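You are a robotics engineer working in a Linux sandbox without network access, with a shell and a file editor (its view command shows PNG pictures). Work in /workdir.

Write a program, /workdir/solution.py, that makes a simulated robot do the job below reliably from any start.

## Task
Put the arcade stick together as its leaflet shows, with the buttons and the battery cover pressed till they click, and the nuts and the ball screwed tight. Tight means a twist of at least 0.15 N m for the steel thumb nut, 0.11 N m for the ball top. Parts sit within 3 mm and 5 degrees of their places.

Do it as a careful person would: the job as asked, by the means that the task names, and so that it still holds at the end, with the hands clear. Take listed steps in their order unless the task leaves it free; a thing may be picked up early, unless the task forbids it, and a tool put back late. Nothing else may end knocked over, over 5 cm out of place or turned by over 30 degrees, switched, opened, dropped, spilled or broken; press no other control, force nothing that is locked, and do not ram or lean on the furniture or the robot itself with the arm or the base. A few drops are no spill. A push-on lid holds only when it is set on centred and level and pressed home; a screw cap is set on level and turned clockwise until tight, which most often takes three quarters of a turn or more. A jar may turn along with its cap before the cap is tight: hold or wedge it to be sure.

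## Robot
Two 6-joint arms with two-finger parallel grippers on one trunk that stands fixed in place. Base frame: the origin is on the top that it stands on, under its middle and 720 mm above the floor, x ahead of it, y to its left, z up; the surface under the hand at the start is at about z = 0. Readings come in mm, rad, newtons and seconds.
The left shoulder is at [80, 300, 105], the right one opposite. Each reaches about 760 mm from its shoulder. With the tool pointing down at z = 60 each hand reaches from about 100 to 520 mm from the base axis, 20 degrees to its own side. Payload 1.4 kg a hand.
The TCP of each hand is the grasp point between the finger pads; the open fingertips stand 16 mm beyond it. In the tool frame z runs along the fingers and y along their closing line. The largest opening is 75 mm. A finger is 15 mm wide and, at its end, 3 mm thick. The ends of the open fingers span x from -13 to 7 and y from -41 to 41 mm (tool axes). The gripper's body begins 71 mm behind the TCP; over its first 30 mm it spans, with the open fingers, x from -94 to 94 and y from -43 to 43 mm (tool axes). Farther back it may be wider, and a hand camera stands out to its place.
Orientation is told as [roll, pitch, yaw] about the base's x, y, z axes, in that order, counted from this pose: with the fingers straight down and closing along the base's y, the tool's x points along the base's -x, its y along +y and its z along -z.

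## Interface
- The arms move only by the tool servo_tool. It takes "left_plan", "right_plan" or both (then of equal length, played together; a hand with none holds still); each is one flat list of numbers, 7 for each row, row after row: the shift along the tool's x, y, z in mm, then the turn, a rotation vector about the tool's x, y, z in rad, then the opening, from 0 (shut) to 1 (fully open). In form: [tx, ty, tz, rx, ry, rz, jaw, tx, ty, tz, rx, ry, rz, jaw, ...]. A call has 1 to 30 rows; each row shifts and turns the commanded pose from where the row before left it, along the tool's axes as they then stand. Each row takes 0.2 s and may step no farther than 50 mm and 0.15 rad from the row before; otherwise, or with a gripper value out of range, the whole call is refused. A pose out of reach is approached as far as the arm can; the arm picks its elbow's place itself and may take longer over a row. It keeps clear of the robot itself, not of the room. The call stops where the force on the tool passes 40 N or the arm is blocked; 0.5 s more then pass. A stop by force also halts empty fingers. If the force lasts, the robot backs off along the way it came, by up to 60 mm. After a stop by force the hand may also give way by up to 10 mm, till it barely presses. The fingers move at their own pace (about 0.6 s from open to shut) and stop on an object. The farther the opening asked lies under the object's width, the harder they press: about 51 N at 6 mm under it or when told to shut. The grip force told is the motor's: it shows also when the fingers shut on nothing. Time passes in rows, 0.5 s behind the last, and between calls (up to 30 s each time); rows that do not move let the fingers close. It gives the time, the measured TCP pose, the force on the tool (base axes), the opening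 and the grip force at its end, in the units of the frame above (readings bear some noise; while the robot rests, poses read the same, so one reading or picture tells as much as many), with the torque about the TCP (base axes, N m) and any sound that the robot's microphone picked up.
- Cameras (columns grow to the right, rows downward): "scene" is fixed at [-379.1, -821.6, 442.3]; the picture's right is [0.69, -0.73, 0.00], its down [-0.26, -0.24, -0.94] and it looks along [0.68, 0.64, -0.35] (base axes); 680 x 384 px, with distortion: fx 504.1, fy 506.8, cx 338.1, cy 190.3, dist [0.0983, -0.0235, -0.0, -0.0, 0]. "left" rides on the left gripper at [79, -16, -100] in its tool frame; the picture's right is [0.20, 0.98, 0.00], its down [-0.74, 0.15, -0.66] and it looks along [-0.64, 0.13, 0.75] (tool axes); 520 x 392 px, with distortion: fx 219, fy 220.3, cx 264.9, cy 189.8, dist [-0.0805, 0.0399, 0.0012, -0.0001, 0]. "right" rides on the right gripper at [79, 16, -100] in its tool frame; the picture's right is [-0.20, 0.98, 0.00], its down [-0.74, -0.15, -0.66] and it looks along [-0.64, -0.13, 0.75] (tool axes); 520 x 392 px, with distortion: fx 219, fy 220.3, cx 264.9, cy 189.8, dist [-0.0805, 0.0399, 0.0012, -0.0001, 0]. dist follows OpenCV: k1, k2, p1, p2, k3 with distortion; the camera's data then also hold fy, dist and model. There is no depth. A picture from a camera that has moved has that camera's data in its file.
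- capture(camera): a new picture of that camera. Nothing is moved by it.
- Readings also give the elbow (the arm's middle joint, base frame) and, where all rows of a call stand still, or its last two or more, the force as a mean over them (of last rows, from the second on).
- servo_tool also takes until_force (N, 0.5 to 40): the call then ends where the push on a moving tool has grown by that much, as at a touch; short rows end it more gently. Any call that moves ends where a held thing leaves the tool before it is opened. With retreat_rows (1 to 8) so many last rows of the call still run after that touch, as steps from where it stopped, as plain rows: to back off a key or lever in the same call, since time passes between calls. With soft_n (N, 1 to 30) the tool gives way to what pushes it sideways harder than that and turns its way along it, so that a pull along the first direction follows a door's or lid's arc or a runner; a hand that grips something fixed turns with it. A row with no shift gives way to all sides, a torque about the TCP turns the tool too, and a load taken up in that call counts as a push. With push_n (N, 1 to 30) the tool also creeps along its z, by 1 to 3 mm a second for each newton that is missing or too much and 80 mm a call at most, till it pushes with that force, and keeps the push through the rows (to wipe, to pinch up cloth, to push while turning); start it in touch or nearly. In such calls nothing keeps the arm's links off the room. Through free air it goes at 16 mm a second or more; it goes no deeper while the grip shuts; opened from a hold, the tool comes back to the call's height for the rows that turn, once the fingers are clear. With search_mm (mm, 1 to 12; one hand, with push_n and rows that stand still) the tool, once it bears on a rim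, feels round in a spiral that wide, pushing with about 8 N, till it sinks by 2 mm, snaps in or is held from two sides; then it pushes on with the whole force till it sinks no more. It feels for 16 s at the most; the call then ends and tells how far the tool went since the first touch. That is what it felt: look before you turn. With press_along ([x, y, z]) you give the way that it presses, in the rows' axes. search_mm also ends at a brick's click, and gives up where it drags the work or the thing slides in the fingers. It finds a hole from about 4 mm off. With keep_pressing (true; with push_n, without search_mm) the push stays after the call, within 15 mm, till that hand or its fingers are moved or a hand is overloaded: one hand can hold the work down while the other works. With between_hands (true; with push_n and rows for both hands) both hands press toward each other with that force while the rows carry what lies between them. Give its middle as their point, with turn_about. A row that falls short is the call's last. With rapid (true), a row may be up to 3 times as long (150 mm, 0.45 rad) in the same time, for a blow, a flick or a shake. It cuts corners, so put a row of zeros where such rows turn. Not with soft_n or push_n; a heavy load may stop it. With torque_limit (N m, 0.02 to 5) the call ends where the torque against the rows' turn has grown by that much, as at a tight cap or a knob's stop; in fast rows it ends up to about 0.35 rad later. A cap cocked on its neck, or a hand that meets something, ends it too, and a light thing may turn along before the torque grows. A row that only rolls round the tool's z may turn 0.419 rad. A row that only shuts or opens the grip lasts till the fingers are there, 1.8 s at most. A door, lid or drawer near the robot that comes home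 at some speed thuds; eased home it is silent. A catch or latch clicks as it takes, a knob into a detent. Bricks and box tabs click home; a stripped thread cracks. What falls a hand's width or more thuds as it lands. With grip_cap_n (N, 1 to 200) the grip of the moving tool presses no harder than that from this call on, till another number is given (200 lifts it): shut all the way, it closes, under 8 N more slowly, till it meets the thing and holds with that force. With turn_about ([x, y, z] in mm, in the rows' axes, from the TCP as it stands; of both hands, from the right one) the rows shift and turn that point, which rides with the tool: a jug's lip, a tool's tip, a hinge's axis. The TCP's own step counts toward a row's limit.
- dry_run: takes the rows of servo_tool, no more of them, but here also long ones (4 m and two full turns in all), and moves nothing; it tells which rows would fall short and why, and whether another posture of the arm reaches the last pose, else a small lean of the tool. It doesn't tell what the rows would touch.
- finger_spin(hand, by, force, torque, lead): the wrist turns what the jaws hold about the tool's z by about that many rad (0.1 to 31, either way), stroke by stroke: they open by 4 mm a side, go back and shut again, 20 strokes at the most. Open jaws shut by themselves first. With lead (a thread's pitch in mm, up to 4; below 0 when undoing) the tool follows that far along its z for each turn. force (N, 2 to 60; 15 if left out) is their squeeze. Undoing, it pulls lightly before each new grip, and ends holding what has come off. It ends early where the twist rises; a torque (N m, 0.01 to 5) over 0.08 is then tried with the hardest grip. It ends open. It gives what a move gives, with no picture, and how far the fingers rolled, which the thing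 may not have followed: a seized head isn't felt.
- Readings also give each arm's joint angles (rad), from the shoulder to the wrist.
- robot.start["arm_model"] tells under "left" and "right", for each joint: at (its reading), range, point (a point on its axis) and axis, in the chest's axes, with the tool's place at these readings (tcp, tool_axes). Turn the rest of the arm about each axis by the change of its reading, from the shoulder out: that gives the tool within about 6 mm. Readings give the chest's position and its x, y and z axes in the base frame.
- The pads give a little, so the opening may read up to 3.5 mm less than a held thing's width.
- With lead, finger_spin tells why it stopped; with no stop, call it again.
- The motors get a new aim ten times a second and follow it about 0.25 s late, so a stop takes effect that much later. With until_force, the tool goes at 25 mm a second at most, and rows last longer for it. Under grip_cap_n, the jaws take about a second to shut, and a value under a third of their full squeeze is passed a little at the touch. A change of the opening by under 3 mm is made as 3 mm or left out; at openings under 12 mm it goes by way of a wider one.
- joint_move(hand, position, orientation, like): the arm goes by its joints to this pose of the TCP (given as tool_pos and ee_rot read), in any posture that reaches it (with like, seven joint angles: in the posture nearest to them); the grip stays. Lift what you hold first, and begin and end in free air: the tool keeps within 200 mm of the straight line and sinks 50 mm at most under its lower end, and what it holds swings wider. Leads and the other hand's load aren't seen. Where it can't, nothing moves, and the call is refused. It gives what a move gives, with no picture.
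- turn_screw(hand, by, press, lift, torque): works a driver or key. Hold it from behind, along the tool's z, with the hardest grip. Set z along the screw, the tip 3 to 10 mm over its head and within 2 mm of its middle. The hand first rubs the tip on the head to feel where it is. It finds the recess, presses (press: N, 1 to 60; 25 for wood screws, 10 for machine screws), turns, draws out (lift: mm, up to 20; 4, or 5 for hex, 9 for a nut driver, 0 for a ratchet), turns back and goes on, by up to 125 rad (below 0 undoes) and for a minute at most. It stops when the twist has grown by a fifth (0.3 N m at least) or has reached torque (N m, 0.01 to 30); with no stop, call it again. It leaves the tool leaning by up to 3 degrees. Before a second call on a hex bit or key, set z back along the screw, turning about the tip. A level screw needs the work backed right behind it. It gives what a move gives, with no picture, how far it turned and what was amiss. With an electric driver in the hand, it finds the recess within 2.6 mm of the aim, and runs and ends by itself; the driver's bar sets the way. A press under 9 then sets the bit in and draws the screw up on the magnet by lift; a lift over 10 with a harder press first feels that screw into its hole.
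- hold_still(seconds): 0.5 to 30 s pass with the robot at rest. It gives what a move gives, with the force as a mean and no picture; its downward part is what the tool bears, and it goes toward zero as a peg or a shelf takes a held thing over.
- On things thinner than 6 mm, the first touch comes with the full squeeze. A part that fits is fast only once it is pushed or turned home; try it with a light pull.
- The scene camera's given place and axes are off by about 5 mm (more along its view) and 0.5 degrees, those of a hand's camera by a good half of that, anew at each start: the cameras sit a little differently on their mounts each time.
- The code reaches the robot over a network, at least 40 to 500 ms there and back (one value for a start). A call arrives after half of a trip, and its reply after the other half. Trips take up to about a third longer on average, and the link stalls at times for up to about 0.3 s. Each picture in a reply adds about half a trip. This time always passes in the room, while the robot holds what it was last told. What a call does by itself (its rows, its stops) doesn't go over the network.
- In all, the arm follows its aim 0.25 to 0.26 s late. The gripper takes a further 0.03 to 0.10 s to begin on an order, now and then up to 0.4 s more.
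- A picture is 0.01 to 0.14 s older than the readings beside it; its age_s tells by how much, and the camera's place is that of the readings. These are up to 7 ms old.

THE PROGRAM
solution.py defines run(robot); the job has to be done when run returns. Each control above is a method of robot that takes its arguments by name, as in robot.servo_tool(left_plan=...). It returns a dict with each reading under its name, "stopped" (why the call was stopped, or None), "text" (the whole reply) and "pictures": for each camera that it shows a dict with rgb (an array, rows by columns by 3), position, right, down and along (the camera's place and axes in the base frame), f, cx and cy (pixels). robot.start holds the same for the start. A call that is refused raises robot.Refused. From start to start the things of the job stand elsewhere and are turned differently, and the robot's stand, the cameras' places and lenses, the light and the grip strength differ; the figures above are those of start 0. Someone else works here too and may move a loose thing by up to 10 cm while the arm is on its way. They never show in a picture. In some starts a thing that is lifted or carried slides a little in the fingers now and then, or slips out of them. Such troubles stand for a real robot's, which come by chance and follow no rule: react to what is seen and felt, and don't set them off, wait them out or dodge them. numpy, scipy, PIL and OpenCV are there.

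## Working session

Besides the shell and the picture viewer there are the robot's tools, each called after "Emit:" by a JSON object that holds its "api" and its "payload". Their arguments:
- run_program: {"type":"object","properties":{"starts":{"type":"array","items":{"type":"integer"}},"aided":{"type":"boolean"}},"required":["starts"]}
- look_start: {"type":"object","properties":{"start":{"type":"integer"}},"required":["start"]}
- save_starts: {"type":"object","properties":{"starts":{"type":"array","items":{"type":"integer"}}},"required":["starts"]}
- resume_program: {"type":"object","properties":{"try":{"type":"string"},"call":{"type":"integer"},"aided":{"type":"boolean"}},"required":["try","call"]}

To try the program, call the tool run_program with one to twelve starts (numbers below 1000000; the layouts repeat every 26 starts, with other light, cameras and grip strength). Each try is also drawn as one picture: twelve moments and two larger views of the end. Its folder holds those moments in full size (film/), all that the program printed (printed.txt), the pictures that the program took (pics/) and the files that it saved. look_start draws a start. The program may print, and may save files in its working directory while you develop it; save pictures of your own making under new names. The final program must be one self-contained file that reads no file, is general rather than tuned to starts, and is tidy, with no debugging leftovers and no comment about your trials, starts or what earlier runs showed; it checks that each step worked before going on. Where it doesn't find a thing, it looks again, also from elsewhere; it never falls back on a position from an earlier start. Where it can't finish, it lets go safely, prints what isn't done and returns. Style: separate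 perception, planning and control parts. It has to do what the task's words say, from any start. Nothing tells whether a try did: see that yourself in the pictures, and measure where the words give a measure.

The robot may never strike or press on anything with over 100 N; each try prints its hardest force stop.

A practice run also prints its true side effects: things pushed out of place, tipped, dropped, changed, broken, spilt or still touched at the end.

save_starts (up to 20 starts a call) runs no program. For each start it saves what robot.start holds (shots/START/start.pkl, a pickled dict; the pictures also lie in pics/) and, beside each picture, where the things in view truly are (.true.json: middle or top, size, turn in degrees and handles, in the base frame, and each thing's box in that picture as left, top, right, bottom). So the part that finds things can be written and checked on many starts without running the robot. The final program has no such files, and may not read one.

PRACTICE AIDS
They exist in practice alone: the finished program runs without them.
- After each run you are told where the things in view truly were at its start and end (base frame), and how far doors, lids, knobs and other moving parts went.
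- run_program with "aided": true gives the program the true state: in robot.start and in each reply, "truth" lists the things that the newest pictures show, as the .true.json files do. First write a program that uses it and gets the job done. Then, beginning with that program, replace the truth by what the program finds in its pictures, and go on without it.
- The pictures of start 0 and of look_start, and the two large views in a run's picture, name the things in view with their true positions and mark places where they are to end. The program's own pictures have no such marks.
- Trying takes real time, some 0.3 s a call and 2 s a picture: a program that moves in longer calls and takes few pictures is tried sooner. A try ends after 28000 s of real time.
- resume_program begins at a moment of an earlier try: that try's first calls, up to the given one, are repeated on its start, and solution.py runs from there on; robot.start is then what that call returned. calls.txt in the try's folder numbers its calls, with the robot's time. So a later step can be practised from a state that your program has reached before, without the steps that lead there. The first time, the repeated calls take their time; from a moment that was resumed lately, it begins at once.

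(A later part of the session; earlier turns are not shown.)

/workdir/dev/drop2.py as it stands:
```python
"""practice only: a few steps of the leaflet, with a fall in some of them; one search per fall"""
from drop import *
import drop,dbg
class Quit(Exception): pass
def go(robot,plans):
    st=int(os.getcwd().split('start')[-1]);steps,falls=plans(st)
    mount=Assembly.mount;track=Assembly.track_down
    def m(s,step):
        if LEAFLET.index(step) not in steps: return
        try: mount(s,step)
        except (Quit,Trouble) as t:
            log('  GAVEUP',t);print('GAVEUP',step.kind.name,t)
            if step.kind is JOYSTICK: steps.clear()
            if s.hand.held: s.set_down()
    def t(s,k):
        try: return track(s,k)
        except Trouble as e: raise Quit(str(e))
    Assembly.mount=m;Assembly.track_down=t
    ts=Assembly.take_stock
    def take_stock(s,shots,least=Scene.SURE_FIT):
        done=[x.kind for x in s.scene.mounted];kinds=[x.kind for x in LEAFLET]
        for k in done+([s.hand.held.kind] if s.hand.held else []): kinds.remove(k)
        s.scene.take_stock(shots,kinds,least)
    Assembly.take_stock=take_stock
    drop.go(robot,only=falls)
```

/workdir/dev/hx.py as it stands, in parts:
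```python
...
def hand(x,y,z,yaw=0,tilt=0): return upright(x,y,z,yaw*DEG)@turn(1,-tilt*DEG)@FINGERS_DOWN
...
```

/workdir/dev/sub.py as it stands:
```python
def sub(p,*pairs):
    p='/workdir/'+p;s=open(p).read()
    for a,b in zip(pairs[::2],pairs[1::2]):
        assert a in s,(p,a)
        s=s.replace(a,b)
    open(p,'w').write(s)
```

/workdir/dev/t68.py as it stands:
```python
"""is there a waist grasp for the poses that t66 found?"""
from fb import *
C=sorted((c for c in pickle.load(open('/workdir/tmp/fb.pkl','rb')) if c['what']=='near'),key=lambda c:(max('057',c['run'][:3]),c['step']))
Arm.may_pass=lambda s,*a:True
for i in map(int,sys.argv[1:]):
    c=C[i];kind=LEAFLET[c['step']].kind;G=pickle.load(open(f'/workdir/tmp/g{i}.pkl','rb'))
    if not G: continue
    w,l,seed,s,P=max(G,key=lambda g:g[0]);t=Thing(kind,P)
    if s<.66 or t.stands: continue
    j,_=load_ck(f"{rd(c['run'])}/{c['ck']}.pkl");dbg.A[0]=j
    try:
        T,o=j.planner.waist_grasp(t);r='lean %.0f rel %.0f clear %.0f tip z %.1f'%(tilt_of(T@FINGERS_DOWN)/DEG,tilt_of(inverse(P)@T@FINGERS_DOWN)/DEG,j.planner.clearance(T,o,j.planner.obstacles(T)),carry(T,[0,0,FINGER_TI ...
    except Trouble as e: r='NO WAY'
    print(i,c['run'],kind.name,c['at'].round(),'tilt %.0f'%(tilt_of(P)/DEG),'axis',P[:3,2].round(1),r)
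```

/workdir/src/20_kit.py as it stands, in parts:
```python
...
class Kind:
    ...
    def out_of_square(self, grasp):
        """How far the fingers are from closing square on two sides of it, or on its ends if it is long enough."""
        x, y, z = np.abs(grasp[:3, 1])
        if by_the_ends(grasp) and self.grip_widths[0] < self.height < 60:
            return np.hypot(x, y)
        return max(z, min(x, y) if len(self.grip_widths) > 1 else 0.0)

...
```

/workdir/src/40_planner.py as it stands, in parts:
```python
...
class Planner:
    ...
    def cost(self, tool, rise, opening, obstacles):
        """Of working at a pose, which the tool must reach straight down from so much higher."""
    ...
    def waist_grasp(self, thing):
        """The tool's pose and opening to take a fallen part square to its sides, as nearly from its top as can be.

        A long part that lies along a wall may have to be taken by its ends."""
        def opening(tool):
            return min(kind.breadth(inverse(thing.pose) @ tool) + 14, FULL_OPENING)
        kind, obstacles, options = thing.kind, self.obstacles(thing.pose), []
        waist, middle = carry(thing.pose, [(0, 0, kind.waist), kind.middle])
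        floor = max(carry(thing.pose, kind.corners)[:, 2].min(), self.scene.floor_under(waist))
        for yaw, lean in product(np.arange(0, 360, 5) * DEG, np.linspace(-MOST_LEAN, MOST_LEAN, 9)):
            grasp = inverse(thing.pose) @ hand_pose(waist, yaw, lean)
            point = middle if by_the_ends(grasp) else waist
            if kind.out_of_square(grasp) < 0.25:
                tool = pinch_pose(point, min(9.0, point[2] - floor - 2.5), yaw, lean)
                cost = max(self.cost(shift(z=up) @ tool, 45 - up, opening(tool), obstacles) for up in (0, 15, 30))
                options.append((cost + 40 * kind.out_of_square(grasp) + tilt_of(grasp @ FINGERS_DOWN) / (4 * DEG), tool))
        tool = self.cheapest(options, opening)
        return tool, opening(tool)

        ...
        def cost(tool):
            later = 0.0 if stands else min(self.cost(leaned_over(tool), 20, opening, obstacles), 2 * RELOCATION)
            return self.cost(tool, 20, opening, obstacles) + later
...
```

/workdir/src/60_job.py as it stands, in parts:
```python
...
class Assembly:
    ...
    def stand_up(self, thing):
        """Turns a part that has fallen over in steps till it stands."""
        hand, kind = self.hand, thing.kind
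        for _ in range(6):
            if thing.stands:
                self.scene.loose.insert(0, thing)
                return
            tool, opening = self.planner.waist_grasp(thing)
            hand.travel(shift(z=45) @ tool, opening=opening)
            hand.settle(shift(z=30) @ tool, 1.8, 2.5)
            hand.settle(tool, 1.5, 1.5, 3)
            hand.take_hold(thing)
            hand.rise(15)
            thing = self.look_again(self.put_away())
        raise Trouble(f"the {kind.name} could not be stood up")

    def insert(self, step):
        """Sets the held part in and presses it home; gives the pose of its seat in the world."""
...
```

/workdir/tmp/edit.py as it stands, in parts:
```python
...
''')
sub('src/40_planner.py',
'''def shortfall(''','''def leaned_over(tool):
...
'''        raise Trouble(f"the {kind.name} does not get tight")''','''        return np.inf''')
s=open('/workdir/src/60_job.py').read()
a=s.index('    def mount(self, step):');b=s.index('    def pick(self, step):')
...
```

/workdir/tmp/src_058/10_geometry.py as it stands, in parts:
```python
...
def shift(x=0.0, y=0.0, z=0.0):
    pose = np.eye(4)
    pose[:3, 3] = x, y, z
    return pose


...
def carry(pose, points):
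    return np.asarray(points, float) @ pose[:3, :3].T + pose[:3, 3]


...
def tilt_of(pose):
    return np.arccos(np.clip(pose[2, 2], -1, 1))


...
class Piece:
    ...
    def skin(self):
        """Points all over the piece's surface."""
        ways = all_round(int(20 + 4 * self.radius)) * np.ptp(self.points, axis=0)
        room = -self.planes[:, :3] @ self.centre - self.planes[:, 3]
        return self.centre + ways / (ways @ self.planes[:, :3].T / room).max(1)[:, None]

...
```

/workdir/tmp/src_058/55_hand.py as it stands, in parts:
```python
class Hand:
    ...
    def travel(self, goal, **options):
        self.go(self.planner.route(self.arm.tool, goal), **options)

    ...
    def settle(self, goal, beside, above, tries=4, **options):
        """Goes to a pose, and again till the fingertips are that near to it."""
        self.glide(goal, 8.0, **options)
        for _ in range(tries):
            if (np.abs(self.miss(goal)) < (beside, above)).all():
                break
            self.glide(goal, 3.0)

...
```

```bash
cd /workdir; export OMP_NUM_THREADS=1; python - <<'E'
import sys; sys.path.insert(0,'dev')
from sub import sub
sub('src/40_planner.py','''        kind, obstacles, options = thing.kind, self.obstacles(thing.pose), []
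        waist, middle''','''        kind, options = thing.kind, []
        own_base = carry(thing.pose, kind.skin[kind.skin[:, 2] < kind.waist - 20])
        obstacles = np.vstack([self.obstacles(thing.pose), own_base])
        waist, middle''',
'''                cost = max(self.cost(shift(z=up) @ tool, 45 - up, opening(tool), obstacles) for up in (0, 15, 30))
                options.append((cost + 40 * kind.out_of_square(grasp) + tilt_of(grasp @ FINGERS_DOWN) / (4 * DEG), tool))
''','''                cost = max(self.cost(tool @ shift(z=-back), 15, opening(tool), obstacles) for back in (0, 20, 45))
                cost += 40 * kind.out_of_square(grasp) + tilt_of(grasp @ FINGERS_DOWN) / (4 * DEG)
                options.append((cost, tool))
''')
sub('src/60_job.py','''            hand.travel(shift(z=45) @ tool, opening=opening)
            hand.settle(shift(z=30) @ tool, 1.8, 2.5)
''','''            hand.travel(tool @ shift(z=-45), opening=opening)
            hand.settle(tool @ shift(z=-30), 1.8, 2.5)
''')
E
cd dev; cat lib.py | head -20; python t68.py 69 203 214 221 134 93 36 12 194 55 94 108 31; time python t68.py $(seq 0 170 | while read i; do [ -f ../tmp/g$i.pkl ] && echo $i; done) | awk '/NO WAY/ || /clear -?[0-4] /'
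```

```text
import glob,pickle,json,sys,os
for _f in sorted(glob.glob('/workdir/src/*.py')):
    exec(compile(open(_f).read(),_f,'exec'),globals())
from mont import mont
np.set_printoptions(precision=2,suppress=True,linewidth=200)
def overlay(pic,items,box=None,scale=4,gamma=.7):
    """items: list of (pixels,colour)"""
    allp=np.vstack([i[0] for i in items]) if items else None
    if box is None:
        c=(allp.min(0)+allp.max(0))/2;h=max(np.ptp(allp,axis=0).max()/2+8,10);box=(c[0]-h,c[1]-h,c[0]+h,c[1]+h);scale=scale*75/(2*h)
    W=int((box[2]-box[0])*scale);H=int((box[3]-box[1])*scale)
    M=np.array([[scale,0,-box[0]*scale],[0,scale,-box[1]*scale]],float)
    im=cv2.warpAffine((255*(pic.rgb[:,:,::-1]/255.)**gamma).astype(np.uint8),M,(W,H),flags=cv2.INTER_CUBIC)
    for p,col in items:
        for u in p@M[:,:2].T+M[:,2]: cv2.circle(im,(int(u[0]*16),int(u[1]*16)),16,col,-1,cv2.LINE_AA,4)
    return im
def truth_of(st):
    T={}
    for c in ('scene','left','right'):
        for t in json.load(open(f'/workdir/shots/{st%26}/pics/000_{c}.true.json'))['things']: T[(t['name'],tuple(t['centre']))]=t
69 041_start5 green button [ 505. -435.   17.] tilt 94 axis [ 0.1 -1.  -0.1] lean 40 rel 93 clear 4 tip z 11.6
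203 058_start144 purple button [ 396. -260.   16.] tilt 81 axis [-0.3  0.9  0.1] lean 10 rel 82 clear 7 tip z 7.7
214 058_start143 joystick unit [ 358. -168.   64.] tilt 120 axis [-0.2 -0.8 -0.5] lean 40 rel 80 clear 78 tip z 52.6
221 058_start146 joystick unit [ 299. -189.   66.] tilt 117 axis [-0.5 -0.8 -0.5] lean 40 rel 77 clear 57 tip z 53.7
134 041_start10 thumb nut [ 249. -274.   11.] tilt 90 axis [1.  0.2 0. ] lean 20 rel 110 clear -3 tip z 4.7
93 045_start123 purple button [ 212. -249.   50.] tilt 48 axis [0.7 0.1 0.7] lean 10 rel 38 clear 14 tip z 49.6
36 045_start108 white button [ 312. -287.   54.] tilt 38 axis [-0.5 -0.3  0.8] lean 40 rel 2 clear 23 tip z 52.6
12 045_start128 battery pack [ 387. -180.   61.] tilt 89 axis [-0.9  0.3  0. ] lean 40 rel 49 clear 52 tip z 56.2
194 058_start144 white button [ 449. -391.   14.] tilt 80 axis [-1.  -0.3  0.2] lean 30 rel 50 clear 13 tip z 8.4
94 045_start128 purple button [ 290. -238.   53.] tilt 26 axis [-0.4  0.   0.9] lean 30 rel 4 clear 37 tip z 51.7
108 041_start2 joystick unit [ 276. -119.   75.] tilt 80 axis [-0.7 -0.7  0.2] lean 40 rel 40 clear inf tip z 71.9
0 041_start3 battery pack [ 325. -390.   15.] tilt 90 axis [ 0.8 -0.6  0. ] lean 10 rel 80 clear -1 tip z 7.6
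69 041_start5 green button [ 505. -435.   17.] tilt 94 axis [ 0.1 -1.  -0.1] lean 40 rel 93 clear 4 tip z 11.6
75 041_start9 yellow button [ 385. -433.   16.] tilt 80 axis [-1.  -0.1  0.2] lean 40 rel 40 clear 2 tip z 12.2
88 041_start6 purple button [ 420. -396.   16.] tilt 79 axis [-0.1  1.   0.2] lean 30 rel 50 clear 4 tip z 10.7
134 041_start10 thumb nut [ 249. -274.   11.] tilt 90 axis [1.  0.2 0. ] lean 20 rel 110 clear -3 tip z 4.7
real	0m30.250s
user	0m29.777s
sys	0m0.403s
```

```bash
cd /workdir; rm -rf tmp/src_059; cp -r src tmp/src_059; cat solution.py
```

```text
import sys
sys.path.insert(0,'/workdir/dev')
import drop2
def plans(st):
    if st==432: return set(range(11)),[]
    return [({0,1,2,4,7,10},[1,2,4,7,10]),({5,6,8,9,10},[6,8,9,10]),({10,11,13,14},[10,11,13,14])][st%3]
def run(robot): drop2.go(robot,plans)
```

Emit:
{"api": "run_program", "payload": {"starts": [143,146,148,149,150,151,152,153,154], "aided": true}}

```text
start 143: the program ran to its end; ended at 470 s after 198 calls; force stops 0; side effects: none; picture: runs/059_start143/film.png
truly, at the start (base frame, mm): arcade stick case middle [335.0, -155.0, 32.0], turned -90.0 degrees; joystick unit middle [486.0, -133.0, 38.0], turned 3.0 degrees; shaft sleeve middle [496.0, -13.0, 17.0], turned -75.0 degrees; battery pack middle [248.0, -454.0, 17.0], turned -109.0 degrees; battery cover middle [182.0, -280.0, 7.0], turned -116.0 degrees; white arcade button middle [274.0, -352.0, 14.0], turned -103.0 degrees; white arcade button middle [303.0, -429.0, 14.0], turned -80.0 degrees; red arcade button middle [332.0, -341.0, 14.0], turned -68.0 degrees; yellow arcade button middle [410.0, -405.0, 14.0], turned -95.0 degrees; green arcade button middle [490.0, -231.0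, 14.0], turned -70.0 degrees; blue arcade button middle [399.0, -345.0, 14.0], turned -71.0 degrees; orange arcade button middle [475.0, -327.0, 14.0], turned -88.0 degrees; purple arcade button middle [485.0, -404.0, 14.0], turned -99.0 degrees; steel thumb nut middle [390.0, 101.0, 5.0], turned -109.0 degrees; ball top middle [480.0, 43.0, 16.0], turned -91.0 degrees; rocker module middle [368.0, 195.0, 19.0], turned -90.0 degrees
truly, at the end (base frame, mm): arcade stick case middle [335.0, -155.0, 32.0], turned -90.0 degrees; joystick unit middle [348.0, -125.0, 75.0], turned 65.0 degrees; shaft sleeve middle [496.0, -13.0, 17.0], turned -75.0 degrees; battery pack middle [248.0, -454.0, 17.0], turned -109.0 degrees; battery cover middle [182.0, -280.0, 7.0], turned -116.0 degrees; white arcade button middle [274.0, -352.0, 14.0], turned -103.0 degrees; white arcade button middle [303.0, -429.0, 14.0], turned -80.0 degrees; red arcade button middle [332.0, -341.0, 14.0], turned -68.0 degrees; yellow arcade button middle [410.0, -405.0, 14.0], turned -95.0 degrees; green arcade button middle [490.0, -231.0, 14.0], turned -70.0 degrees; blue arcade button middle [399.0, -345.0, 14.0], turned -71.0 degrees; orange arcade button middle [475.0, -327.0, 14.0], turned -88.0 degrees; purple arcade button middle [485.0, -404.0, 14.0], turned -99.0 degrees; steel thumb nut middle [390.0, 101.0, 5.0], turned -109.0 degrees; ball top middle [480.0, 43.0, 16.0], turned -91.0 degrees; rocker module middle [368.0, 195.0, 19.0], turned -90.0 degrees
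Trying again: practice: 10 joystick unit slipped.
GAVEUP joystick unit the joystick unit is not in sight
The arcade stick is put together.
clock 470.3 calls 198

start 146: the program ran to its end; ended at 735 s after 482 calls; force stops 0; side effects: none; picture: runs/059_start146/film.png
truly, at the start (base frame, mm): arcade stick case middle [305.0, -206.0, 32.0], turned -85.0 degrees; joystick unit middle [492.0, -185.0, 38.0], turned -1.0 degrees; shaft sleeve middle [319.0, -4.0, 17.0], turned -101.0 degrees; dust washer middle [212.0, -14.0, 6.0], turned -102.0 degrees; battery pack middle [147.0, -399.0, 17.0], turned -71.0 degrees; battery cover middle [263.0, -411.0, 7.0], turned -69.0 degrees; white arcade button middle [474.0, -509.0, 14.0], turned -94.0 degrees; white arcade button middle [367.0, -526.0, 14.0], turned -72.0 degrees; red arcade button middle [331.0, -393.0, 14.0], turned -82.0 degrees; yellow arcade button middle [389.0, -457.0, 14.0], turned -86.0 degrees; green arcade button middle [401.0, -390.0, 14.0], turned -108.0 degrees; blue arcade button middle [308.0, -485.0, 14.0], turned -85.0 degrees; orange arcade button middle [456.0, -282.0, 14.0], turned -81.0 degrees; purple arcade button middle [477.0, -427.0, 14.0], turned -54.0 degrees; steel thumb nut middle [282.0, 42.0, 5.0], turned -67.0 degrees; steel thumb nut middle [468.0, -91.0, 5.0], turned -113.0 degrees
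truly, at the end (base frame, mm): arcade stick case middle [305.0, -206.0, 32.0], turned -85.0 degrees; joystick unit middle [291.0, -120.0, 62.0], turned -85.0 degrees; shaft sleeve middle [290.0, -120.0, 71.0], turned -116.0 degrees; dust washer middle [290.0, -120.0, 60.0], turned -137.0 degrees; battery pack middle [147.0, -399.0, 17.0], turned -71.0 degrees; battery cover middle [263.0, -411.0, 7.0], turned -69.0 degrees; white arcade button middle [474.0, -509.0, 14.0], turned -94.0 degrees; white arcade button middle [367.0, -526.0, 14.0], turned -72.0 degrees; red arcade button middle [331.0, -393.0, 14.0], turned -82.0 degrees; yellow arcade button middle [389.0, -457.0, 14.0], turned -86.0 degrees; green arcade button middle [401.0, -390.0, 14.0], turned -108.0 degrees; blue arcade button middle [308.0, -485.0, 14.0], turned -85.0 degrees; orange arcade button middle [456.0, -282.0, 14.0], turned -81.0 degrees; purple arcade button middle [477.0, -427.0, 14.0], turned -54.0 degrees; steel thumb nut middle [282.0, 42.0, 5.0], turned -67.0 degrees; steel thumb nut middle [362.0, -90.0, 51.0], turned -125.0 degrees
Trying again: practice: 10 joystick unit slipped.
Trying again: practice: 11 thumb nut slipped.
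GAVEUP thumb nut the thumb nut is not in sight
Trying again: practice: 13 shaft sleeve slipped.
Trying again: practice: 14 dust washer slipped.
The arcade stick is put together.
clock 734.7 calls 482

start 148: the program ran to its end; ended at 1094 s after 769 calls; force stops 0; side effects: none; picture: runs/059_start148/film.png
truly, at the start (base frame, mm): arcade stick case middle [269.0, -215.0, 32.0], turned -93.0 degrees; joystick unit middle [423.0, -147.0, 38.0], turned 0.0 degrees; shaft sleeve middle [223.0, -39.0, 17.0], turned -111.0 degrees; dust washer middle [111.0, -31.0, 6.0], turned -53.0 degrees; battery pack middle [126.0, -398.0, 17.0], turned -58.0 degrees; battery cover middle [216.0, -426.0, 7.0], turned -109.0 degrees; white arcade button middle [301.0, -515.0, 14.0], turned -83.0 degrees; white arcade button middle [400.0, -489.0, 14.0], turned -118.0 degrees; red arcade button middle [281.0, -395.0, 14.0], turned -74.0 degrees; yellow arcade button middle [344.0, -458.0, 14.0], turned -83.0 degrees; green arcade button middle [439.0, -273.0, 14.0], turned -120.0 degrees; blue arcade button middle [279.0, -465.0, 14.0], turned -86.0 degrees; orange arcade button middle [391.0, -394.0, 14.0], turned -113.0 degrees; purple arcade button middle [483.0, -467.0, 14.0], turned -111.0 degrees; steel thumb nut middle [271.0, -10.0, 5.0], turned -84.0 degrees; ball top middle [380.0, -25.0, 16.0], turned -76.0 degrees
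truly, at the end (base frame, mm): arcade stick case middle [269.0, -215.0, 32.0], turned -93.0 degrees; joystick unit middle [265.0, -128.0, 62.0], turned 87.0 degrees; shaft sleeve middle [223.0, -39.0, 17.0], turned -111.0 degrees; dust washer middle [111.0, -31.0, 6.0], turned -53.0 degrees; battery cover middle [216.0, -426.0, 7.0], turned -109.0 degrees; white arcade button middle [301.0, -515.0, 14.0], turned -83.0 degrees; white arcade button middle [400.0, -489.0, 14.0], turned -118.0 degrees; red arcade button middle [416.0, -414.0, 17.0], turned -52.0 degrees; yellow arcade button middle [276.0, -268.0, 45.0], turned -41.0 degrees; green arcade button middle [440.0, -273.0, 14.0], turned -121.0 degrees; blue arcade button middle [217.0, -213.0, 45.0], turned 120.0 degrees; orange arcade button middle [223.0, -261.0, 45.0], turned 152.0 degrees; purple arcade button middle [483.0, -467.0, 14.0], turned -111.0 degrees; steel thumb nut middle [271.0, -10.0, 5.0], turned -84.0 degrees; ball top middle [380.0, -23.0, 16.0], turned -77.0 degrees; cover plate middle [408.0, 350.0, 7.0], turned -90.0 degrees
Trying again: practice: 6 red button slipped.
Trying again: the arm was stopped (something is in the way).
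Trying again: no red button stands on the table.
Trying again: the arm was stopped (something is in the way).
Trying again: no red button stands on the table.
Trying again: the arm was stopped (something is in the way).
GAVEUP the red button could not be set in
GAVEUP red button the red button could not be set in
Trying again: practice: 8 orange button slipped.
Trying again: practice: 9 blue button slipped.
Trying again: practice: 10 joystick unit slipped.
The arcade stick is put together.
clock 1093.6 calls 769

start 149: the program ran to its end; ended at 1428 s after 902 calls; force stops 0; side effects: none; picture: runs/059_start149/film.png
truly, at the start (base frame, mm): arcade stick case middle [263.0, -205.0, 32.0], turned -88.0 degrees; joystick unit middle [409.0, -262.0, 38.0], turned 0.0 degrees; shaft sleeve middle [393.0, -91.0, 17.0], turned -122.0 degrees; dust washer middle [141.0, -18.0, 6.0], turned -73.0 degrees; battery pack middle [122.0, -472.0, 17.0], turned -124.0 degrees; battery cover middle [216.0, -413.0, 7.0], turned -118.0 degrees; white arcade button middle [216.0, -491.0, 14.0], turned -59.0 degrees; white arcade button middle [361.0, -507.0, 14.0], turned -88.0 degrees; red arcade button middle [286.0, -390.0, 14.0], turned -55.0 degrees; yellow arcade button middle [351.0, -442.0, 14.0], turned -89.0 degrees; green arcade button middle [352.0, -378.0, 14.0], turned -87.0 degrees; blue arcade button middle [297.0, -459.0, 14.0], turned -77.0 degrees; orange arcade button middle [437.0, -361.0, 14.0], turned -98.0 degrees; purple arcade button middle [458.0, -468.0, 14.0], turned -106.0 degrees; steel thumb nut middle [211.0, 37.0, 5.0], turned -102.0 degrees; steel thumb nut middle [363.0, 47.0, 5.0], turned -91.0 degrees
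truly, at the end (base frame, mm): arcade stick case middle [263.0, -205.0, 32.0], turned -88.0 degrees; joystick unit middle [251.0, -117.0, 62.0], turned 92.0 degrees; shaft sleeve middle [251.0, -117.0, 71.0], turned -47.0 degrees; dust washer middle [216.0, -6.0, 6.0], turned 121.0 degrees; battery pack middle [122.0, -472.0, 17.0], turned -124.0 degrees; battery cover middle [216.0, -413.0, 7.0], turned -118.0 degrees; white arcade button middle [216.0, -491.0, 14.0], turned -59.0 degrees; white arcade button middle [361.0, -507.0, 14.0], turned -88.0 degrees; red arcade button middle [286.0, -390.0, 14.0], turned -55.0 degrees; yellow arcade button middle [351.0, -442.0, 14.0], turned -89.0 degrees; green arcade button middle [352.0, -378.0, 14.0], turned -87.0 degrees; blue arcade button middle [297.0, -459.0, 14.0], turned -77.0 degrees; orange arcade button middle [437.0, -361.0, 14.0], turned -98.0 degrees; purple arcade button middle [458.0, -468.0, 14.0], turned -106.0 degrees; steel thumb nut middle [208.0, -118.0, 58.0], turned -11.0 degrees; steel thumb nut middle [363.0, 47.0, 5.0], turned -91.0 degrees
Trying again: practice: 10 joystick unit slipped.
Trying again: practice: 11 thumb nut slipped.
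Trying again: practice: 13 shaft sleeve slipped.
Trying again: practice: 14 dust washer slipped.
Trying again: the arm was stopped (out of reach).
Trying again: no dust washer stands on the table.
Trying again: the arm was stopped (out of reach).
Trying again: no dust washer stands on the table.
Trying again: the arm was stopped (out of reach).
GAVEUP the dust washer could not be set in
GAVEUP dust washer the dust washer could not be set in
The arcade stick is put together.
clock 1427.6 calls 902

start 150: the program ran to its end; ended at 1314 s after 735 calls; force stops 0; side effects: none; picture: runs/059_start150/film.png
truly, at the start (base frame, mm): arcade stick case middle [243.0, -205.0, 32.0], turned -92.0 degrees; joystick unit middle [389.0, -185.0, 38.0], turned -10.0 degrees; shaft sleeve middle [311.0, -10.0, 17.0], turned -79.0 degrees; battery pack middle [133.0, -448.0, 17.0], turned -78.0 degrees; battery cover middle [215.0, -429.0, 7.0], turned -90.0 degrees; white arcade button middle [298.0, -517.0, 14.0], turned -70.0 degrees; white arcade button middle [399.0, -525.0, 14.0], turned -73.0 degrees; red arcade button middle [293.0, -393.0, 14.0], turned -103.0 degrees; yellow arcade button middle [409.0, -333.0, 14.0], turned -56.0 degrees; green arcade button middle [357.0, -401.0, 14.0], turned -99.0 degrees; blue arcade button middle [344.0, -461.0, 14.0], turned -68.0 degrees; orange arcade button middle [428.0, -399.0, 14.0], turned -94.0 degrees; purple arcade button middle [413.0, -455.0, 14.0], turned -90.0 degrees; steel thumb nut middle [413.0, -11.0, 5.0], turned -122.0 degrees; ball top middle [413.0, -75.0, 16.0], turned -117.0 degrees; cover plate middle [408.0, 350.0, 7.0], turned -90.0 degrees
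truly, at the end (base frame, mm): arcade stick case middle [242.0, -205.0, 32.0], turned -91.0 degrees; joystick unit middle [234.0, -120.0, 77.0], turned 88.0 degrees; battery cover middle [302.0, -193.0, 53.0], turned 89.0 degrees; white arcade button middle [304.0, -269.0, 45.0], turned -157.0 degrees; white arcade button middle [399.0, -525.0, 14.0], turned -73.0 degrees; red arcade button middle [293.0, -393.0, 14.0], turned -103.0 degrees; yellow arcade button middle [424.0, -341.0, 14.0], turned -61.0 degrees; green arcade button middle [138.0, -599.0, 16.0], turned 14.0 degrees; blue arcade button middle [344.0, -461.0, 14.0], turned -68.0 degrees; orange arcade button middle [428.0, -399.0, 14.0], turned -94.0 degrees; purple arcade button middle [194.0, -300.0, 45.0], turned -60.0 degrees; steel thumb nut middle [413.0, -11.0, 5.0], turned -122.0 degrees; ball top middle [413.0, -75.0, 16.0], turned -117.0 degrees; cover plate middle [408.0, 350.0, 7.0], turned -90.0 degrees; switchboard base middle [303.0, 350.0, 37.0], turned -90.0 degrees; red indicator module middle [398.0, 145.0, 19.0], turned -90.0 degrees
Trying again: practice: 1 battery cover slipped.
Trying again: practice: 2 white button slipped.
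Trying again: practice: 4 green button slipped.
GAVEUP green button the green button is not in sight
Trying again: practice: 7 purple button slipped.
Trying again: practice: 10 joystick unit slipped.
GAVEUP joystick unit the joystick unit is not in sight
The arcade stick is put together.
clock 1314.2 calls 735

start 151: the program ran to its end; ended at 766 s after 500 calls; force stops 0; side effects: none; picture: runs/059_start151/film.png
truly, at the start (base frame, mm): arcade stick case middle [252.0, -199.0, 32.0], turned -86.0 degrees; joystick unit middle [430.0, -118.0, 38.0], turned 2.0 degrees; shaft sleeve middle [255.0, -27.0, 17.0], turned -111.0 degrees; dust washer middle [175.0, -11.0, 6.0], turned -74.0 degrees; battery pack middle [96.0, -468.0, 17.0], turned -63.0 degrees; battery cover middle [224.0, -397.0, 7.0], turned -99.0 degrees; white arcade button middle [281.0, -472.0, 14.0], turned -89.0 degrees; white arcade button middle [344.0, -535.0, 14.0], turned -92.0 degrees; red arcade button middle [283.0, -391.0, 14.0], turned -90.0 degrees; yellow arcade button middle [344.0, -461.0, 14.0], turned -98.0 degrees; green arcade button middle [415.0, -323.0, 14.0], turned -58.0 degrees; blue arcade button middle [352.0, -389.0, 14.0], turned -91.0 degrees; orange arcade button middle [408.0, -392.0, 14.0], turned -94.0 degrees; purple arcade button middle [452.0, -490.0, 14.0], turned -77.0 degrees; steel thumb nut middle [240.0, 63.0, 5.0], turned -85.0 degrees; steel thumb nut middle [319.0, 86.0, 5.0], turned -64.0 degrees
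truly, at the end (base frame, mm): arcade stick case middle [252.0, -199.0, 32.0], turned -86.0 degrees; joystick unit middle [237.0, -112.0, 62.0], turned 94.0 degrees; shaft sleeve middle [255.0, -27.0, 17.0], turned -111.0 degrees; dust washer middle [175.0, -11.0, 6.0], turned -74.0 degrees; battery pack middle [96.0, -468.0, 17.0], turned -63.0 degrees; battery cover middle [224.0, -397.0, 7.0], turned -99.0 degrees; white arcade button middle [281.0, -472.0, 14.0], turned -89.0 degrees; white arcade button middle [344.0, -535.0, 14.0], turned -92.0 degrees; red arcade button middle [411.0, -201.0, 17.0], turned -81.0 degrees; yellow arcade button middle [266.0, -250.0, 45.0], turned -48.0 degrees; green arcade button middle [415.0, -323.0, 14.0], turned -58.0 degrees; blue arcade button middle [201.0, -203.0, 45.0], turned -60.0 degrees; orange arcade button middle [212.0, -250.0, 45.0], turned -132.0 degrees; purple arcade button middle [452.0, -490.0, 14.0], turned -77.0 degrees; steel thumb nut middle [240.0, 63.0, 5.0], turned -85.0 degrees; steel thumb nut middle [319.0, 86.0, 5.0], turned -64.0 degrees
Trying again: practice: 6 red button slipped.
GAVEUP red button the red button is not in sight
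Trying again: practice: 8 orange button slipped.
Trying again: practice: 9 blue button slipped.
Trying again: practice: 10 joystick unit slipped.
The arcade stick is put together.
clock 766.4 calls 500

start 152: the program ran to its end; ended at 1259 s after 858 calls; force stops 0; side effects: none; picture: runs/059_start152/film.png
truly, at the start (base frame, mm): arcade stick case middle [248.0, -209.0, 32.0], turned -90.0 degrees; joystick unit middle [424.0, -159.0, 38.0], turned -15.0 degrees; shaft sleeve middle [225.0, -11.0, 17.0], turned -83.0 degrees; dust washer middle [271.0, 31.0, 6.0], turned -91.0 degrees; battery pack middle [197.0, -502.0, 17.0], turned -106.0 degrees; battery cover middle [189.0, -409.0, 7.0], turned -105.0 degrees; white arcade button middle [398.0, -469.0, 14.0], turned -99.0 degrees; white arcade button middle [375.0, -517.0, 14.0], turned -80.0 degrees; red arcade button middle [275.0, -386.0, 14.0], turned -86.0 degrees; yellow arcade button middle [339.0, -441.0, 14.0], turned -92.0 degrees; green arcade button middle [418.0, -322.0, 14.0], turned -111.0 degrees; blue arcade button middle [261.0, -488.0, 14.0], turned -83.0 degrees; orange arcade button middle [425.0, -397.0, 14.0], turned -101.0 degrees; purple arcade button middle [338.0, -387.0, 14.0], turned -78.0 degrees; steel thumb nut middle [186.0, 41.0, 5.0], turned -62.0 degrees; steel thumb nut middle [333.0, 21.0, 5.0], turned -55.0 degrees
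truly, at the end (base frame, mm): arcade stick case middle [247.0, -209.0, 32.0], turned -90.0 degrees; joystick unit middle [240.0, -121.0, 62.0], turned 88.0 degrees; shaft sleeve middle [240.0, -120.0, 71.0], turned 172.0 degrees; dust washer middle [508.0, 154.0, 6.0], turned -170.0 degrees; battery pack middle [197.0, -502.0, 17.0], turned -106.0 degrees; battery cover middle [189.0, -409.0, 7.0], turned -105.0 degrees; white arcade button middle [398.0, -469.0, 14.0], turned -99.0 degrees; white arcade button middle [375.0, -517.0, 14.0], turned -80.0 degrees; red arcade button middle [275.0, -386.0, 14.0], turned -86.0 degrees; yellow arcade button middle [339.0, -441.0, 14.0], turned -92.0 degrees; green arcade button middle [418.0, -322.0, 14.0], turned -111.0 degrees; blue arcade button middle [261.0, -488.0, 14.0], turned -83.0 degrees; orange arcade button middle [425.0, -397.0, 14.0], turned -101.0 degrees; purple arcade button middle [338.0, -387.0, 14.0], turned -78.0 degrees; steel thumb nut middle [186.0, 41.0, 5.0], turned -62.0 degrees; steel thumb nut middle [196.0, -120.0, 58.0], turned -38.0 degrees
Trying again: practice: 10 joystick unit slipped.
Trying again: practice: 11 thumb nut slipped.
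Trying again: practice: 13 shaft sleeve slipped.
Trying again: practice: 14 dust washer slipped.
Trying again: no dust washer stands on the table.
GAVEUP dust washer the dust washer is not in sight
The arcade stick is put together.
clock 1259.1 calls 858

start 153: the program ran to its end; ended at 1254 s after 833 calls; force stops 0; side effects: none; picture: runs/059_start153/film.png
truly, at the start (base frame, mm): arcade stick case middle [248.0, -191.0, 32.0], turned -92.0 degrees; joystick unit middle [392.0, -172.0, 38.0], turned 2.0 degrees; shaft sleeve middle [272.0, -13.0, 17.0], turned -91.0 degrees; battery pack middle [162.0, -509.0, 17.0], turned -78.0 degrees; battery cover middle [219.0, -456.0, 7.0], turned -90.0 degrees; white arcade button middle [224.0, -523.0, 14.0], turned -98.0 degrees; white arcade button middle [342.0, -520.0, 14.0], turned -75.0 degrees; red arcade button middle [405.0, -306.0, 14.0], turned -112.0 degrees; yellow arcade button middle [355.0, -449.0, 14.0], turned -87.0 degrees; green arcade button middle [243.0, -377.0, 14.0], turned -71.0 degrees; blue arcade button middle [328.0, -386.0, 14.0], turned -103.0 degrees; orange arcade button middle [392.0, -368.0, 14.0], turned -88.0 degrees; purple arcade button middle [447.0, -394.0, 14.0], turned -83.0 degrees; ball top middle [401.0, -28.0, 16.0], turned -109.0 degrees; cover plate middle [408.0, 350.0, 7.0], turned -90.0 degrees; switchboard base middle [303.0, 350.0, 37.0], turned -90.0 degrees
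truly, at the end (base frame, mm): arcade stick case middle [248.0, -191.0, 32.0], turned -92.0 degrees; joystick unit middle [243.0, -102.0, 62.0], turned 88.0 degrees; battery cover middle [308.0, -179.0, 53.0], turned 88.0 degrees; white arcade button middle [224.0, -523.0, 14.0], turned -98.0 degrees; white arcade button middle [309.0, -255.0, 45.0], turned -16.0 degrees; red arcade button middle [405.0, -306.0, 14.0], turned -112.0 degrees; yellow arcade button middle [355.0, -449.0, 14.0], turned -87.0 degrees; green arcade button middle [253.0, -291.0, 45.0], turned -79.0 degrees; blue arcade button middle [328.0, -386.0, 14.0], turned -103.0 degrees; orange arcade button middle [395.0, -371.0, 14.0], turned -97.0 degrees; purple arcade button middle [138.0, -225.0, 14.0], turned 169.0 degrees; ball top middle [401.0, -28.0, 16.0], turned -109.0 degrees; cover plate middle [408.0, 350.0, 7.0], turned -90.0 degrees; switchboard base middle [303.0, 350.0, 37.0], turned -90.0 degrees; red indicator module middle [398.0, 145.0, 19.0], turned -90.0 degrees; rocker module middle [318.0, 145.0, 19.0], turned -90.0 degrees
Trying again: practice: 1 battery cover slipped.
Trying again: the battery cover slipped out of the fingers.
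Trying again: the battery cover slipped out of the fingers.
Trying again: practice: 2 white button slipped.
Trying again: practice: 4 green button slipped.
Trying again: practice: 7 purple button slipped.
GAVEUP purple button the purple button is not in sight
Trying again: practice: 10 joystick unit slipped.
The arcade stick is put together.
clock 1254.1 calls 833

start 154: the program ran to its end; ended at 1184 s after 655 calls; force stops 0; side effects: none; picture: runs/059_start154/film.png
truly, at the start (base frame, mm): arcade stick case middle [336.0, -145.0, 32.0], turned -93.0 degrees; joystick unit middle [481.0, -113.0, 38.0], turned 0.0 degrees; shaft sleeve middle [494.0, 6.0, 17.0], turned -106.0 degrees; dust washer middle [198.0, 10.0, 6.0], turned -64.0 degrees; battery pack middle [191.0, -464.0, 17.0], turned -101.0 degrees; battery cover middle [274.0, -386.0, 7.0], turned -86.0 degrees; white arcade button middle [278.0, -479.0, 14.0], turned -79.0 degrees; white arcade button middle [330.0, -490.0, 14.0], turned -91.0 degrees; red arcade button middle [343.0, -335.0, 14.0], turned -95.0 degrees; yellow arcade button middle [402.0, -397.0, 14.0], turned -82.0 degrees; green arcade button middle [473.0, -232.0, 14.0], turned -120.0 degrees; blue arcade button middle [329.0, -406.0, 14.0], turned -91.0 degrees; orange arcade button middle [482.0, -323.0, 14.0], turned -64.0 degrees; purple arcade button middle [500.0, -407.0, 14.0], turned -94.0 degrees; steel thumb nut middle [221.0, 107.0, 5.0], turned -68.0 degrees; ball top middle [449.0, 67.0, 16.0], turned -60.0 degrees
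truly, at the end (base frame, mm): arcade stick case middle [336.0, -145.0, 32.0], turned -93.0 degrees; joystick unit middle [334.0, -56.0, 62.0], turned 87.0 degrees; shaft sleeve middle [494.0, 6.0, 17.0], turned -106.0 degrees; dust washer middle [198.0, 10.0, 6.0], turned -64.0 degrees; battery pack middle [191.0, -464.0, 17.0], turned -101.0 degrees; battery cover middle [274.0, -386.0, 7.0], turned -86.0 degrees; white arcade button middle [278.0, -479.0, 14.0], turned -79.0 degrees; white arcade button middle [330.0, -490.0, 14.0], turned -91.0 degrees; red arcade button middle [332.0, -297.0, 16.0], turned -16.0 degrees; yellow arcade button middle [344.0, -197.0, 45.0], turned -54.0 degrees; green arcade button middle [473.0, -232.0, 14.0], turned -120.0 degrees; blue arcade button middle [285.0, -142.0, 45.0], turned -53.0 degrees; orange arcade button middle [290.0, -190.0, 45.0], turned -1.0 degrees; purple arcade button middle [500.0, -407.0, 14.0], turned -94.0 degrees; steel thumb nut middle [221.0, 107.0, 5.0], turned -68.0 degrees; ball top middle [449.0, 67.0, 16.0], turned -60.0 degrees
Trying again: practice: 6 red button slipped.
GAVEUP red button the red button is not in sight
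Trying again: practice: 8 orange button slipped.
Trying again: practice: 9 blue button slipped.
Trying again: practice: 10 joystick unit slipped.
The arcade stick is put together.
clock 1183.9 calls 655
```

```bash
cd /workdir; cat dev/fx.py; python dev/fx.py 059_start143 10 | cut -c1-330; python dev/fx.py 059_start146 11 | cut -c1-330; python dev/fx.py 059_start151 6 | cut -c1-330; python dev/fx.py 059_start154 6 | cut -c1-330
```

```text
"""the story of the falls in a run: fx.py run step..."""
import sys,re
step=None
for l in open(f'/workdir/runs/{sys.argv[1]}/debug.txt'):
    if l.startswith('==='): step=l.split()[1];seen=set()
    if step in sys.argv[2:] and re.search(r'FALL (?!seen)|TROUBLE|TRUTH|DROPPED|GAVEUP|^===|CHECKPOINT ck_r|topped|SETDOWN|DRAG',l):
        if 'TRUTH' in l:
            T=[(t[1],t[4]) for t in eval(l[l.index('['):]) if 'case' not in t[0]]
            T=[t for t in T if str(t) not in seen];seen.update(map(str,T))
            if T: print('   T',*[f'{[int(v) for v in a]} {b}' for a,b in T])
        else: print(l.strip()[:170])
=== 10 joystick unit t 73.0
DROPPED row 11 of 13 [349.5 -74.  152.6] yaw 99.3 tilt 165.0
TROUBLE practice: 10 joystick unit slipped
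   T [348, -125, 75] 78
CHECKPOINT ck_r1 call 92
FALL traces [[339, -74, 46], [396, -83, 46], [462, -71, 0], [531, -158, 0], [468, -116, 0], [252, -161, 46], [507, -53, 0]] 7
FALL near [339. -74.  46.] views 4 -> None #134
FALL near [396. -83.  46.] views 4 -> None #146
FALL near [462. -71.   0.] views 4 -> None #158
FALL near [ 531. -158.    0.] views 4 -> None #172
FALL near [ 468. -116.    0.] views 4 -> None #184
FALL near [ 252. -161.   46.] views 4 -> None #196
TROUBLE the joystick unit is not in sight
GAVEUP the joystick unit is not in sight
=== 11 thumb nut t 267.1
DROPPED row 8 of 10 [312.5 -98.3 167.7] yaw 30.0 tilt 164.7
TROUBLE practice: 11 thumb nut slipped
   T [282, 42, 5] 0 [362, -90, 51] 0
CHECKPOINT ck_r2 call 192
FALL traces [[270, -116, 46], [318, -125, 46], [540, -191, 0], [537, -146, 0]] 4
FALL near [ 270. -116.   46.] views 4 -> None #235
FALL near [ 318. -125.   46.] views 4 -> None #248
FALL near [ 540. -191.    0.] views 4 -> None #262
FALL near [ 537. -146.    0.] views 4 -> None #274
TROUBLE the thumb nut is not in sight
GAVEUP the thumb nut is not in sight
=== 6 red button t 136.4
DROPPED row 9 of 11 [ 250.5 -201.4  149.2] yaw 72.4 tilt 179.3
TROUBLE practice: 6 red button slipped
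   T [411, -201, 17] 118
CHECKPOINT ck_r1 call 128
FALL traces [[414, -209, 0]] 1
FALL near [ 414. -209.    0.] views 4 -> None #170
TROUBLE the red button is not in sight
GAVEUP the red button is not in sight
=== 6 red button t 149.0
DROPPED row 6 of 8 [ 354.5 -184.9  150.8] yaw 23.3 tilt 177.8
TROUBLE practice: 6 red button slipped
   T [332, -297, 16] 80
CHECKPOINT ck_r1 call 122
FALL traces [[342, -302, 0]] 1
FALL near [ 342. -302.    0.] views 4 -> None #165
TROUBLE the red button is not in sight
GAVEUP the red button is not in sight
```

```bash
cd /workdir; export OMP_NUM_THREADS=1; python dev/fx.py 059_start148 6 | cut -c1-330 | head -30; python dev/fx.py 059_start149 14 | cut -c1-330 | head -24; python dev/fx.py 059_start150 4 10 | cut -c1-330;  python dev/fx.py 059_start152 14 | cut -c1-330; python dev/fx.py 059_start153 1 7 | cut -c1-330
```

```text
=== 6 red button t 122.6
DROPPED row 8 of 10 [ 259.2 -219.3  146.5] yaw 78.9 tilt 179.9
TROUBLE practice: 6 red button slipped
   T [416, -414, 17] 118
CHECKPOINT ck_r1 call 126
FALL traces [[408, -410, 0]] 1
FALL near [ 408. -410.    0.] views 4 -> [ 400.  -416.6   17.8] tilt 117 s 0.81 #171
FALL waist lean 10 rel 107 roll 68 open 48
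TROUBLE the arm was stopped (something is in the way)
TROUBLE no red button stands on the table
CHECKPOINT ck_r2 call 217
FALL traces [[408, -410, 0]] 1
FALL near [ 408. -410.    0.] views 4 -> [ 399.4 -416.2   17. ] tilt 116 s 0.81 #259
FALL waist lean 10 rel 106 roll 68 open 48
TROUBLE the arm was stopped (something is in the way)
TROUBLE no red button stands on the table
CHECKPOINT ck_r3 call 307
FALL traces [[408, -410, 0]] 1
FALL near [ 408. -410.    0.] views 4 -> [ 399.7 -416.3   17.7] tilt 121 s 0.84 #349
FALL waist lean 20 rel 101 roll 73 open 48
TROUBLE the arm was stopped (something is in the way)
TROUBLE the red button could not be set in
GAVEUP the red button could not be set in
GAVEUP the red button could not be set in
=== 14 dust washer t 1029.5
DROPPED row 7 of 9 [ 242.5 -108.8  144.3] yaw 55.2 tilt 179.5
TROUBLE practice: 14 dust washer slipped
   T [216, -6, 6] 180
CHECKPOINT ck_r4 call 682
FALL traces [[207, 7, 0]] 1
FALL near [207.   7.   0.] views 4 -> [204.9  -1.8   6.7] tilt 178 s 0.95 #726
FALL waist lean 40 rel 142 roll -65 open 55
TROUBLE the arm was stopped (out of reach)
TROUBLE no dust washer stands on the table
CHECKPOINT ck_r5 call 766
FALL traces [[204, 7, 0]] 1
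FALL near [204.   7.   0.] views 4 -> [204.7  -1.3   6.1] tilt 178 s 0.95 #809
FALL waist lean 40 rel 142 roll -65 open 55
TROUBLE the arm was stopped (out of reach)
TROUBLE no dust washer stands on the table
CHECKPOINT ck_r6 call 850
FALL traces [[213, 4, 0]] 1
FALL near [213.   4.   0.] views 4 -> [205.3  -1.6   6. ] tilt 177 s 0.95 #893
FALL waist lean 40 rel 143 roll -65 open 55
TROUBLE the arm was stopped (out of reach)
TROUBLE the dust washer could not be set in
GAVEUP the dust washer could not be set in
GAVEUP the dust washer could not be set in
=== 4 green button t 618.0
DROPPED row 7 of 9 [ 271.  -304.2  151.4] yaw -7.9 tilt 179.2
TROUBLE practice: 4 green button slipped
   T [138, -599, 16] 80
CHECKPOINT ck_r3 call 425
FALL traces [] 0
TROUBLE the green button is not in sight
GAVEUP the green button is not in sight
=== 10 joystick unit t 911.9
DROPPED row 16 of 17 [ 256.3 -115.2  149.4] yaw 64.4 tilt 172.3
TROUBLE practice: 10 joystick unit slipped
   T [234, -120, 77] 8
CHECKPOINT ck_r5 call 624
FALL traces [[249, -116, 46], [303, -125, 46], [309, -269, 46], [237, -281, 46], [513, -338, 0], [183, -317, 46], [519, -167, 0]] 7
FALL near [ 249. -116.   46.] views 4 -> None #666
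FALL near [ 303. -125.   46.] views 4 -> None #679
FALL near [ 309. -269.   46.] views 4 -> None #692
FALL near [ 237. -281.   46.] views 4 -> None #705
FALL near [ 513. -338.    0.] views 4 -> None #718
FALL near [ 183. -317.   46.] views 4 -> None #733
TROUBLE the joystick unit is not in sight
GAVEUP the joystick unit is not in sight
=== 14 dust washer t 1026.7
DROPPED row 8 of 10 [ 230.  -123.2  150.5] yaw 77.8 tilt 179.7
TROUBLE practice: 14 dust washer slipped
   T [450, 101, 6] 0
CHECKPOINT ck_r4 call 716
FALL traces [[429, 94, 0]] 1
FALL near [429.  94.   0.] views 4 -> [437.4 105.    5.4] tilt 0 s 1.00 #761
FALL RECOVERED dust washer
TROUBLE no dust washer stands on the table
   T [508, 154, 6] 0
CHECKPOINT ck_r5 call 826
FALL traces [] 0
TROUBLE the dust washer is not in sight
GAVEUP the dust washer is not in sight
=== 1 battery cover t 128.9
DROPPED row 9 of 11 [ 273.3 -391.2  149.1] yaw -65.9 tilt 179.5
TROUBLE practice: 1 battery cover slipped
   T [307, -179, 39] 0 [256, -463, 7] 180
CHECKPOINT ck_r1 call 127
FALL traces [[270, -464, 0], [315, -176, 46], [177, -155, 46]] 3
FALL near [ 270. -464.    0.] views 4 -> [ 265.5 -462.2    8.1] tilt 175 s 0.84 #170
FALL waist lean 30 rel 145 roll 94 open 75
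FALL put [ 173.3 -510.7   22.5] tilt 106 s 1.00
   T [147, -511, 7] 180
FALL near [ 173. -511.    0.] views 4 -> [ 156.1 -511.4    7.9] tilt 169 s 0.87 #203
FALL again [ 156.1 -511.4    7.9] tilt 169 s 0.87
FALL waist lean 40 rel 129 roll 72 open 75
TROUBLE the battery cover slipped out of the fingers
   T [209, -456, 7] 180
CHECKPOINT ck_r2 call 221
FALL traces [[219, -449, 0], [315, -176, 46], [189, -305, 46]] 3
FALL near [ 219. -449.    0.] views 4 -> [ 217.8 -455.2    7.6] tilt 176 s 0.87 #265
FALL waist lean 40 rel 143 roll 51 open 75
FALL put [ 174.5 -512.7   22.1] tilt 103 s 1.00
   T [165, -512, 19] 90
FALL near [ 175. -513.    0.] views 4 -> [ 175.5 -512.9   19.7] tilt 91 s 0.84 #301
FALL again [ 175.5 -512.9   19.7] tilt 91 s 0.84
FALL waist lean 40 rel 51 roll 62 open 75
FALL put [ 174.4 -511.    11.8] tilt 11 s 1.00
   T [160, -511, 7] 0
FALL near [ 174. -511.    0.] views 4 -> [ 171.1 -511.3    6.8] tilt 0 s 0.99 #334
FALL again [ 171.1 -511.3    6.8] tilt 0 s 0.99
FALL RECOVERED battery cover
#350 t564 n29 tcp [ 180.8 -504.5  148.1] y-86 F [0.6 0.5 0. ] Mz 0.0 w 0.0 g 9.5  ['stopped in row 6 (right hand): the held thing left the tool; the commanded pose is now
TROUBLE the battery cover slipped out of the fingers
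   T [164, -510, 7] 0
CHECKPOINT ck_r3 call 354
FALL traces [[171, -521, 0], [315, -176, 46], [636, -458, 0], [564, -416, 0], [189, -305, 46], [600, -428, 0], [177, -152, 46]] 7
FALL near [ 171. -521.    0.] views 4 -> [ 175.  -510.4    6.8] tilt 0 s 0.98 #397
FALL RECOVERED battery cover
=== 7 purple button t 995.0
DROPPED row 11 of 13 [ 212.  -286.2  149.2] yaw 43.1 tilt 175.5
TROUBLE practice: 7 purple button slipped
   T [138, -225, 14] 180
CHECKPOINT ck_r6 call 687
FALL traces [[135, -218, 0]] 1
FALL near [ 135. -218.    0.] views 3 -> None #729
TROUBLE the purple button is not in sight
GAVEUP the purple button is not in sight
```

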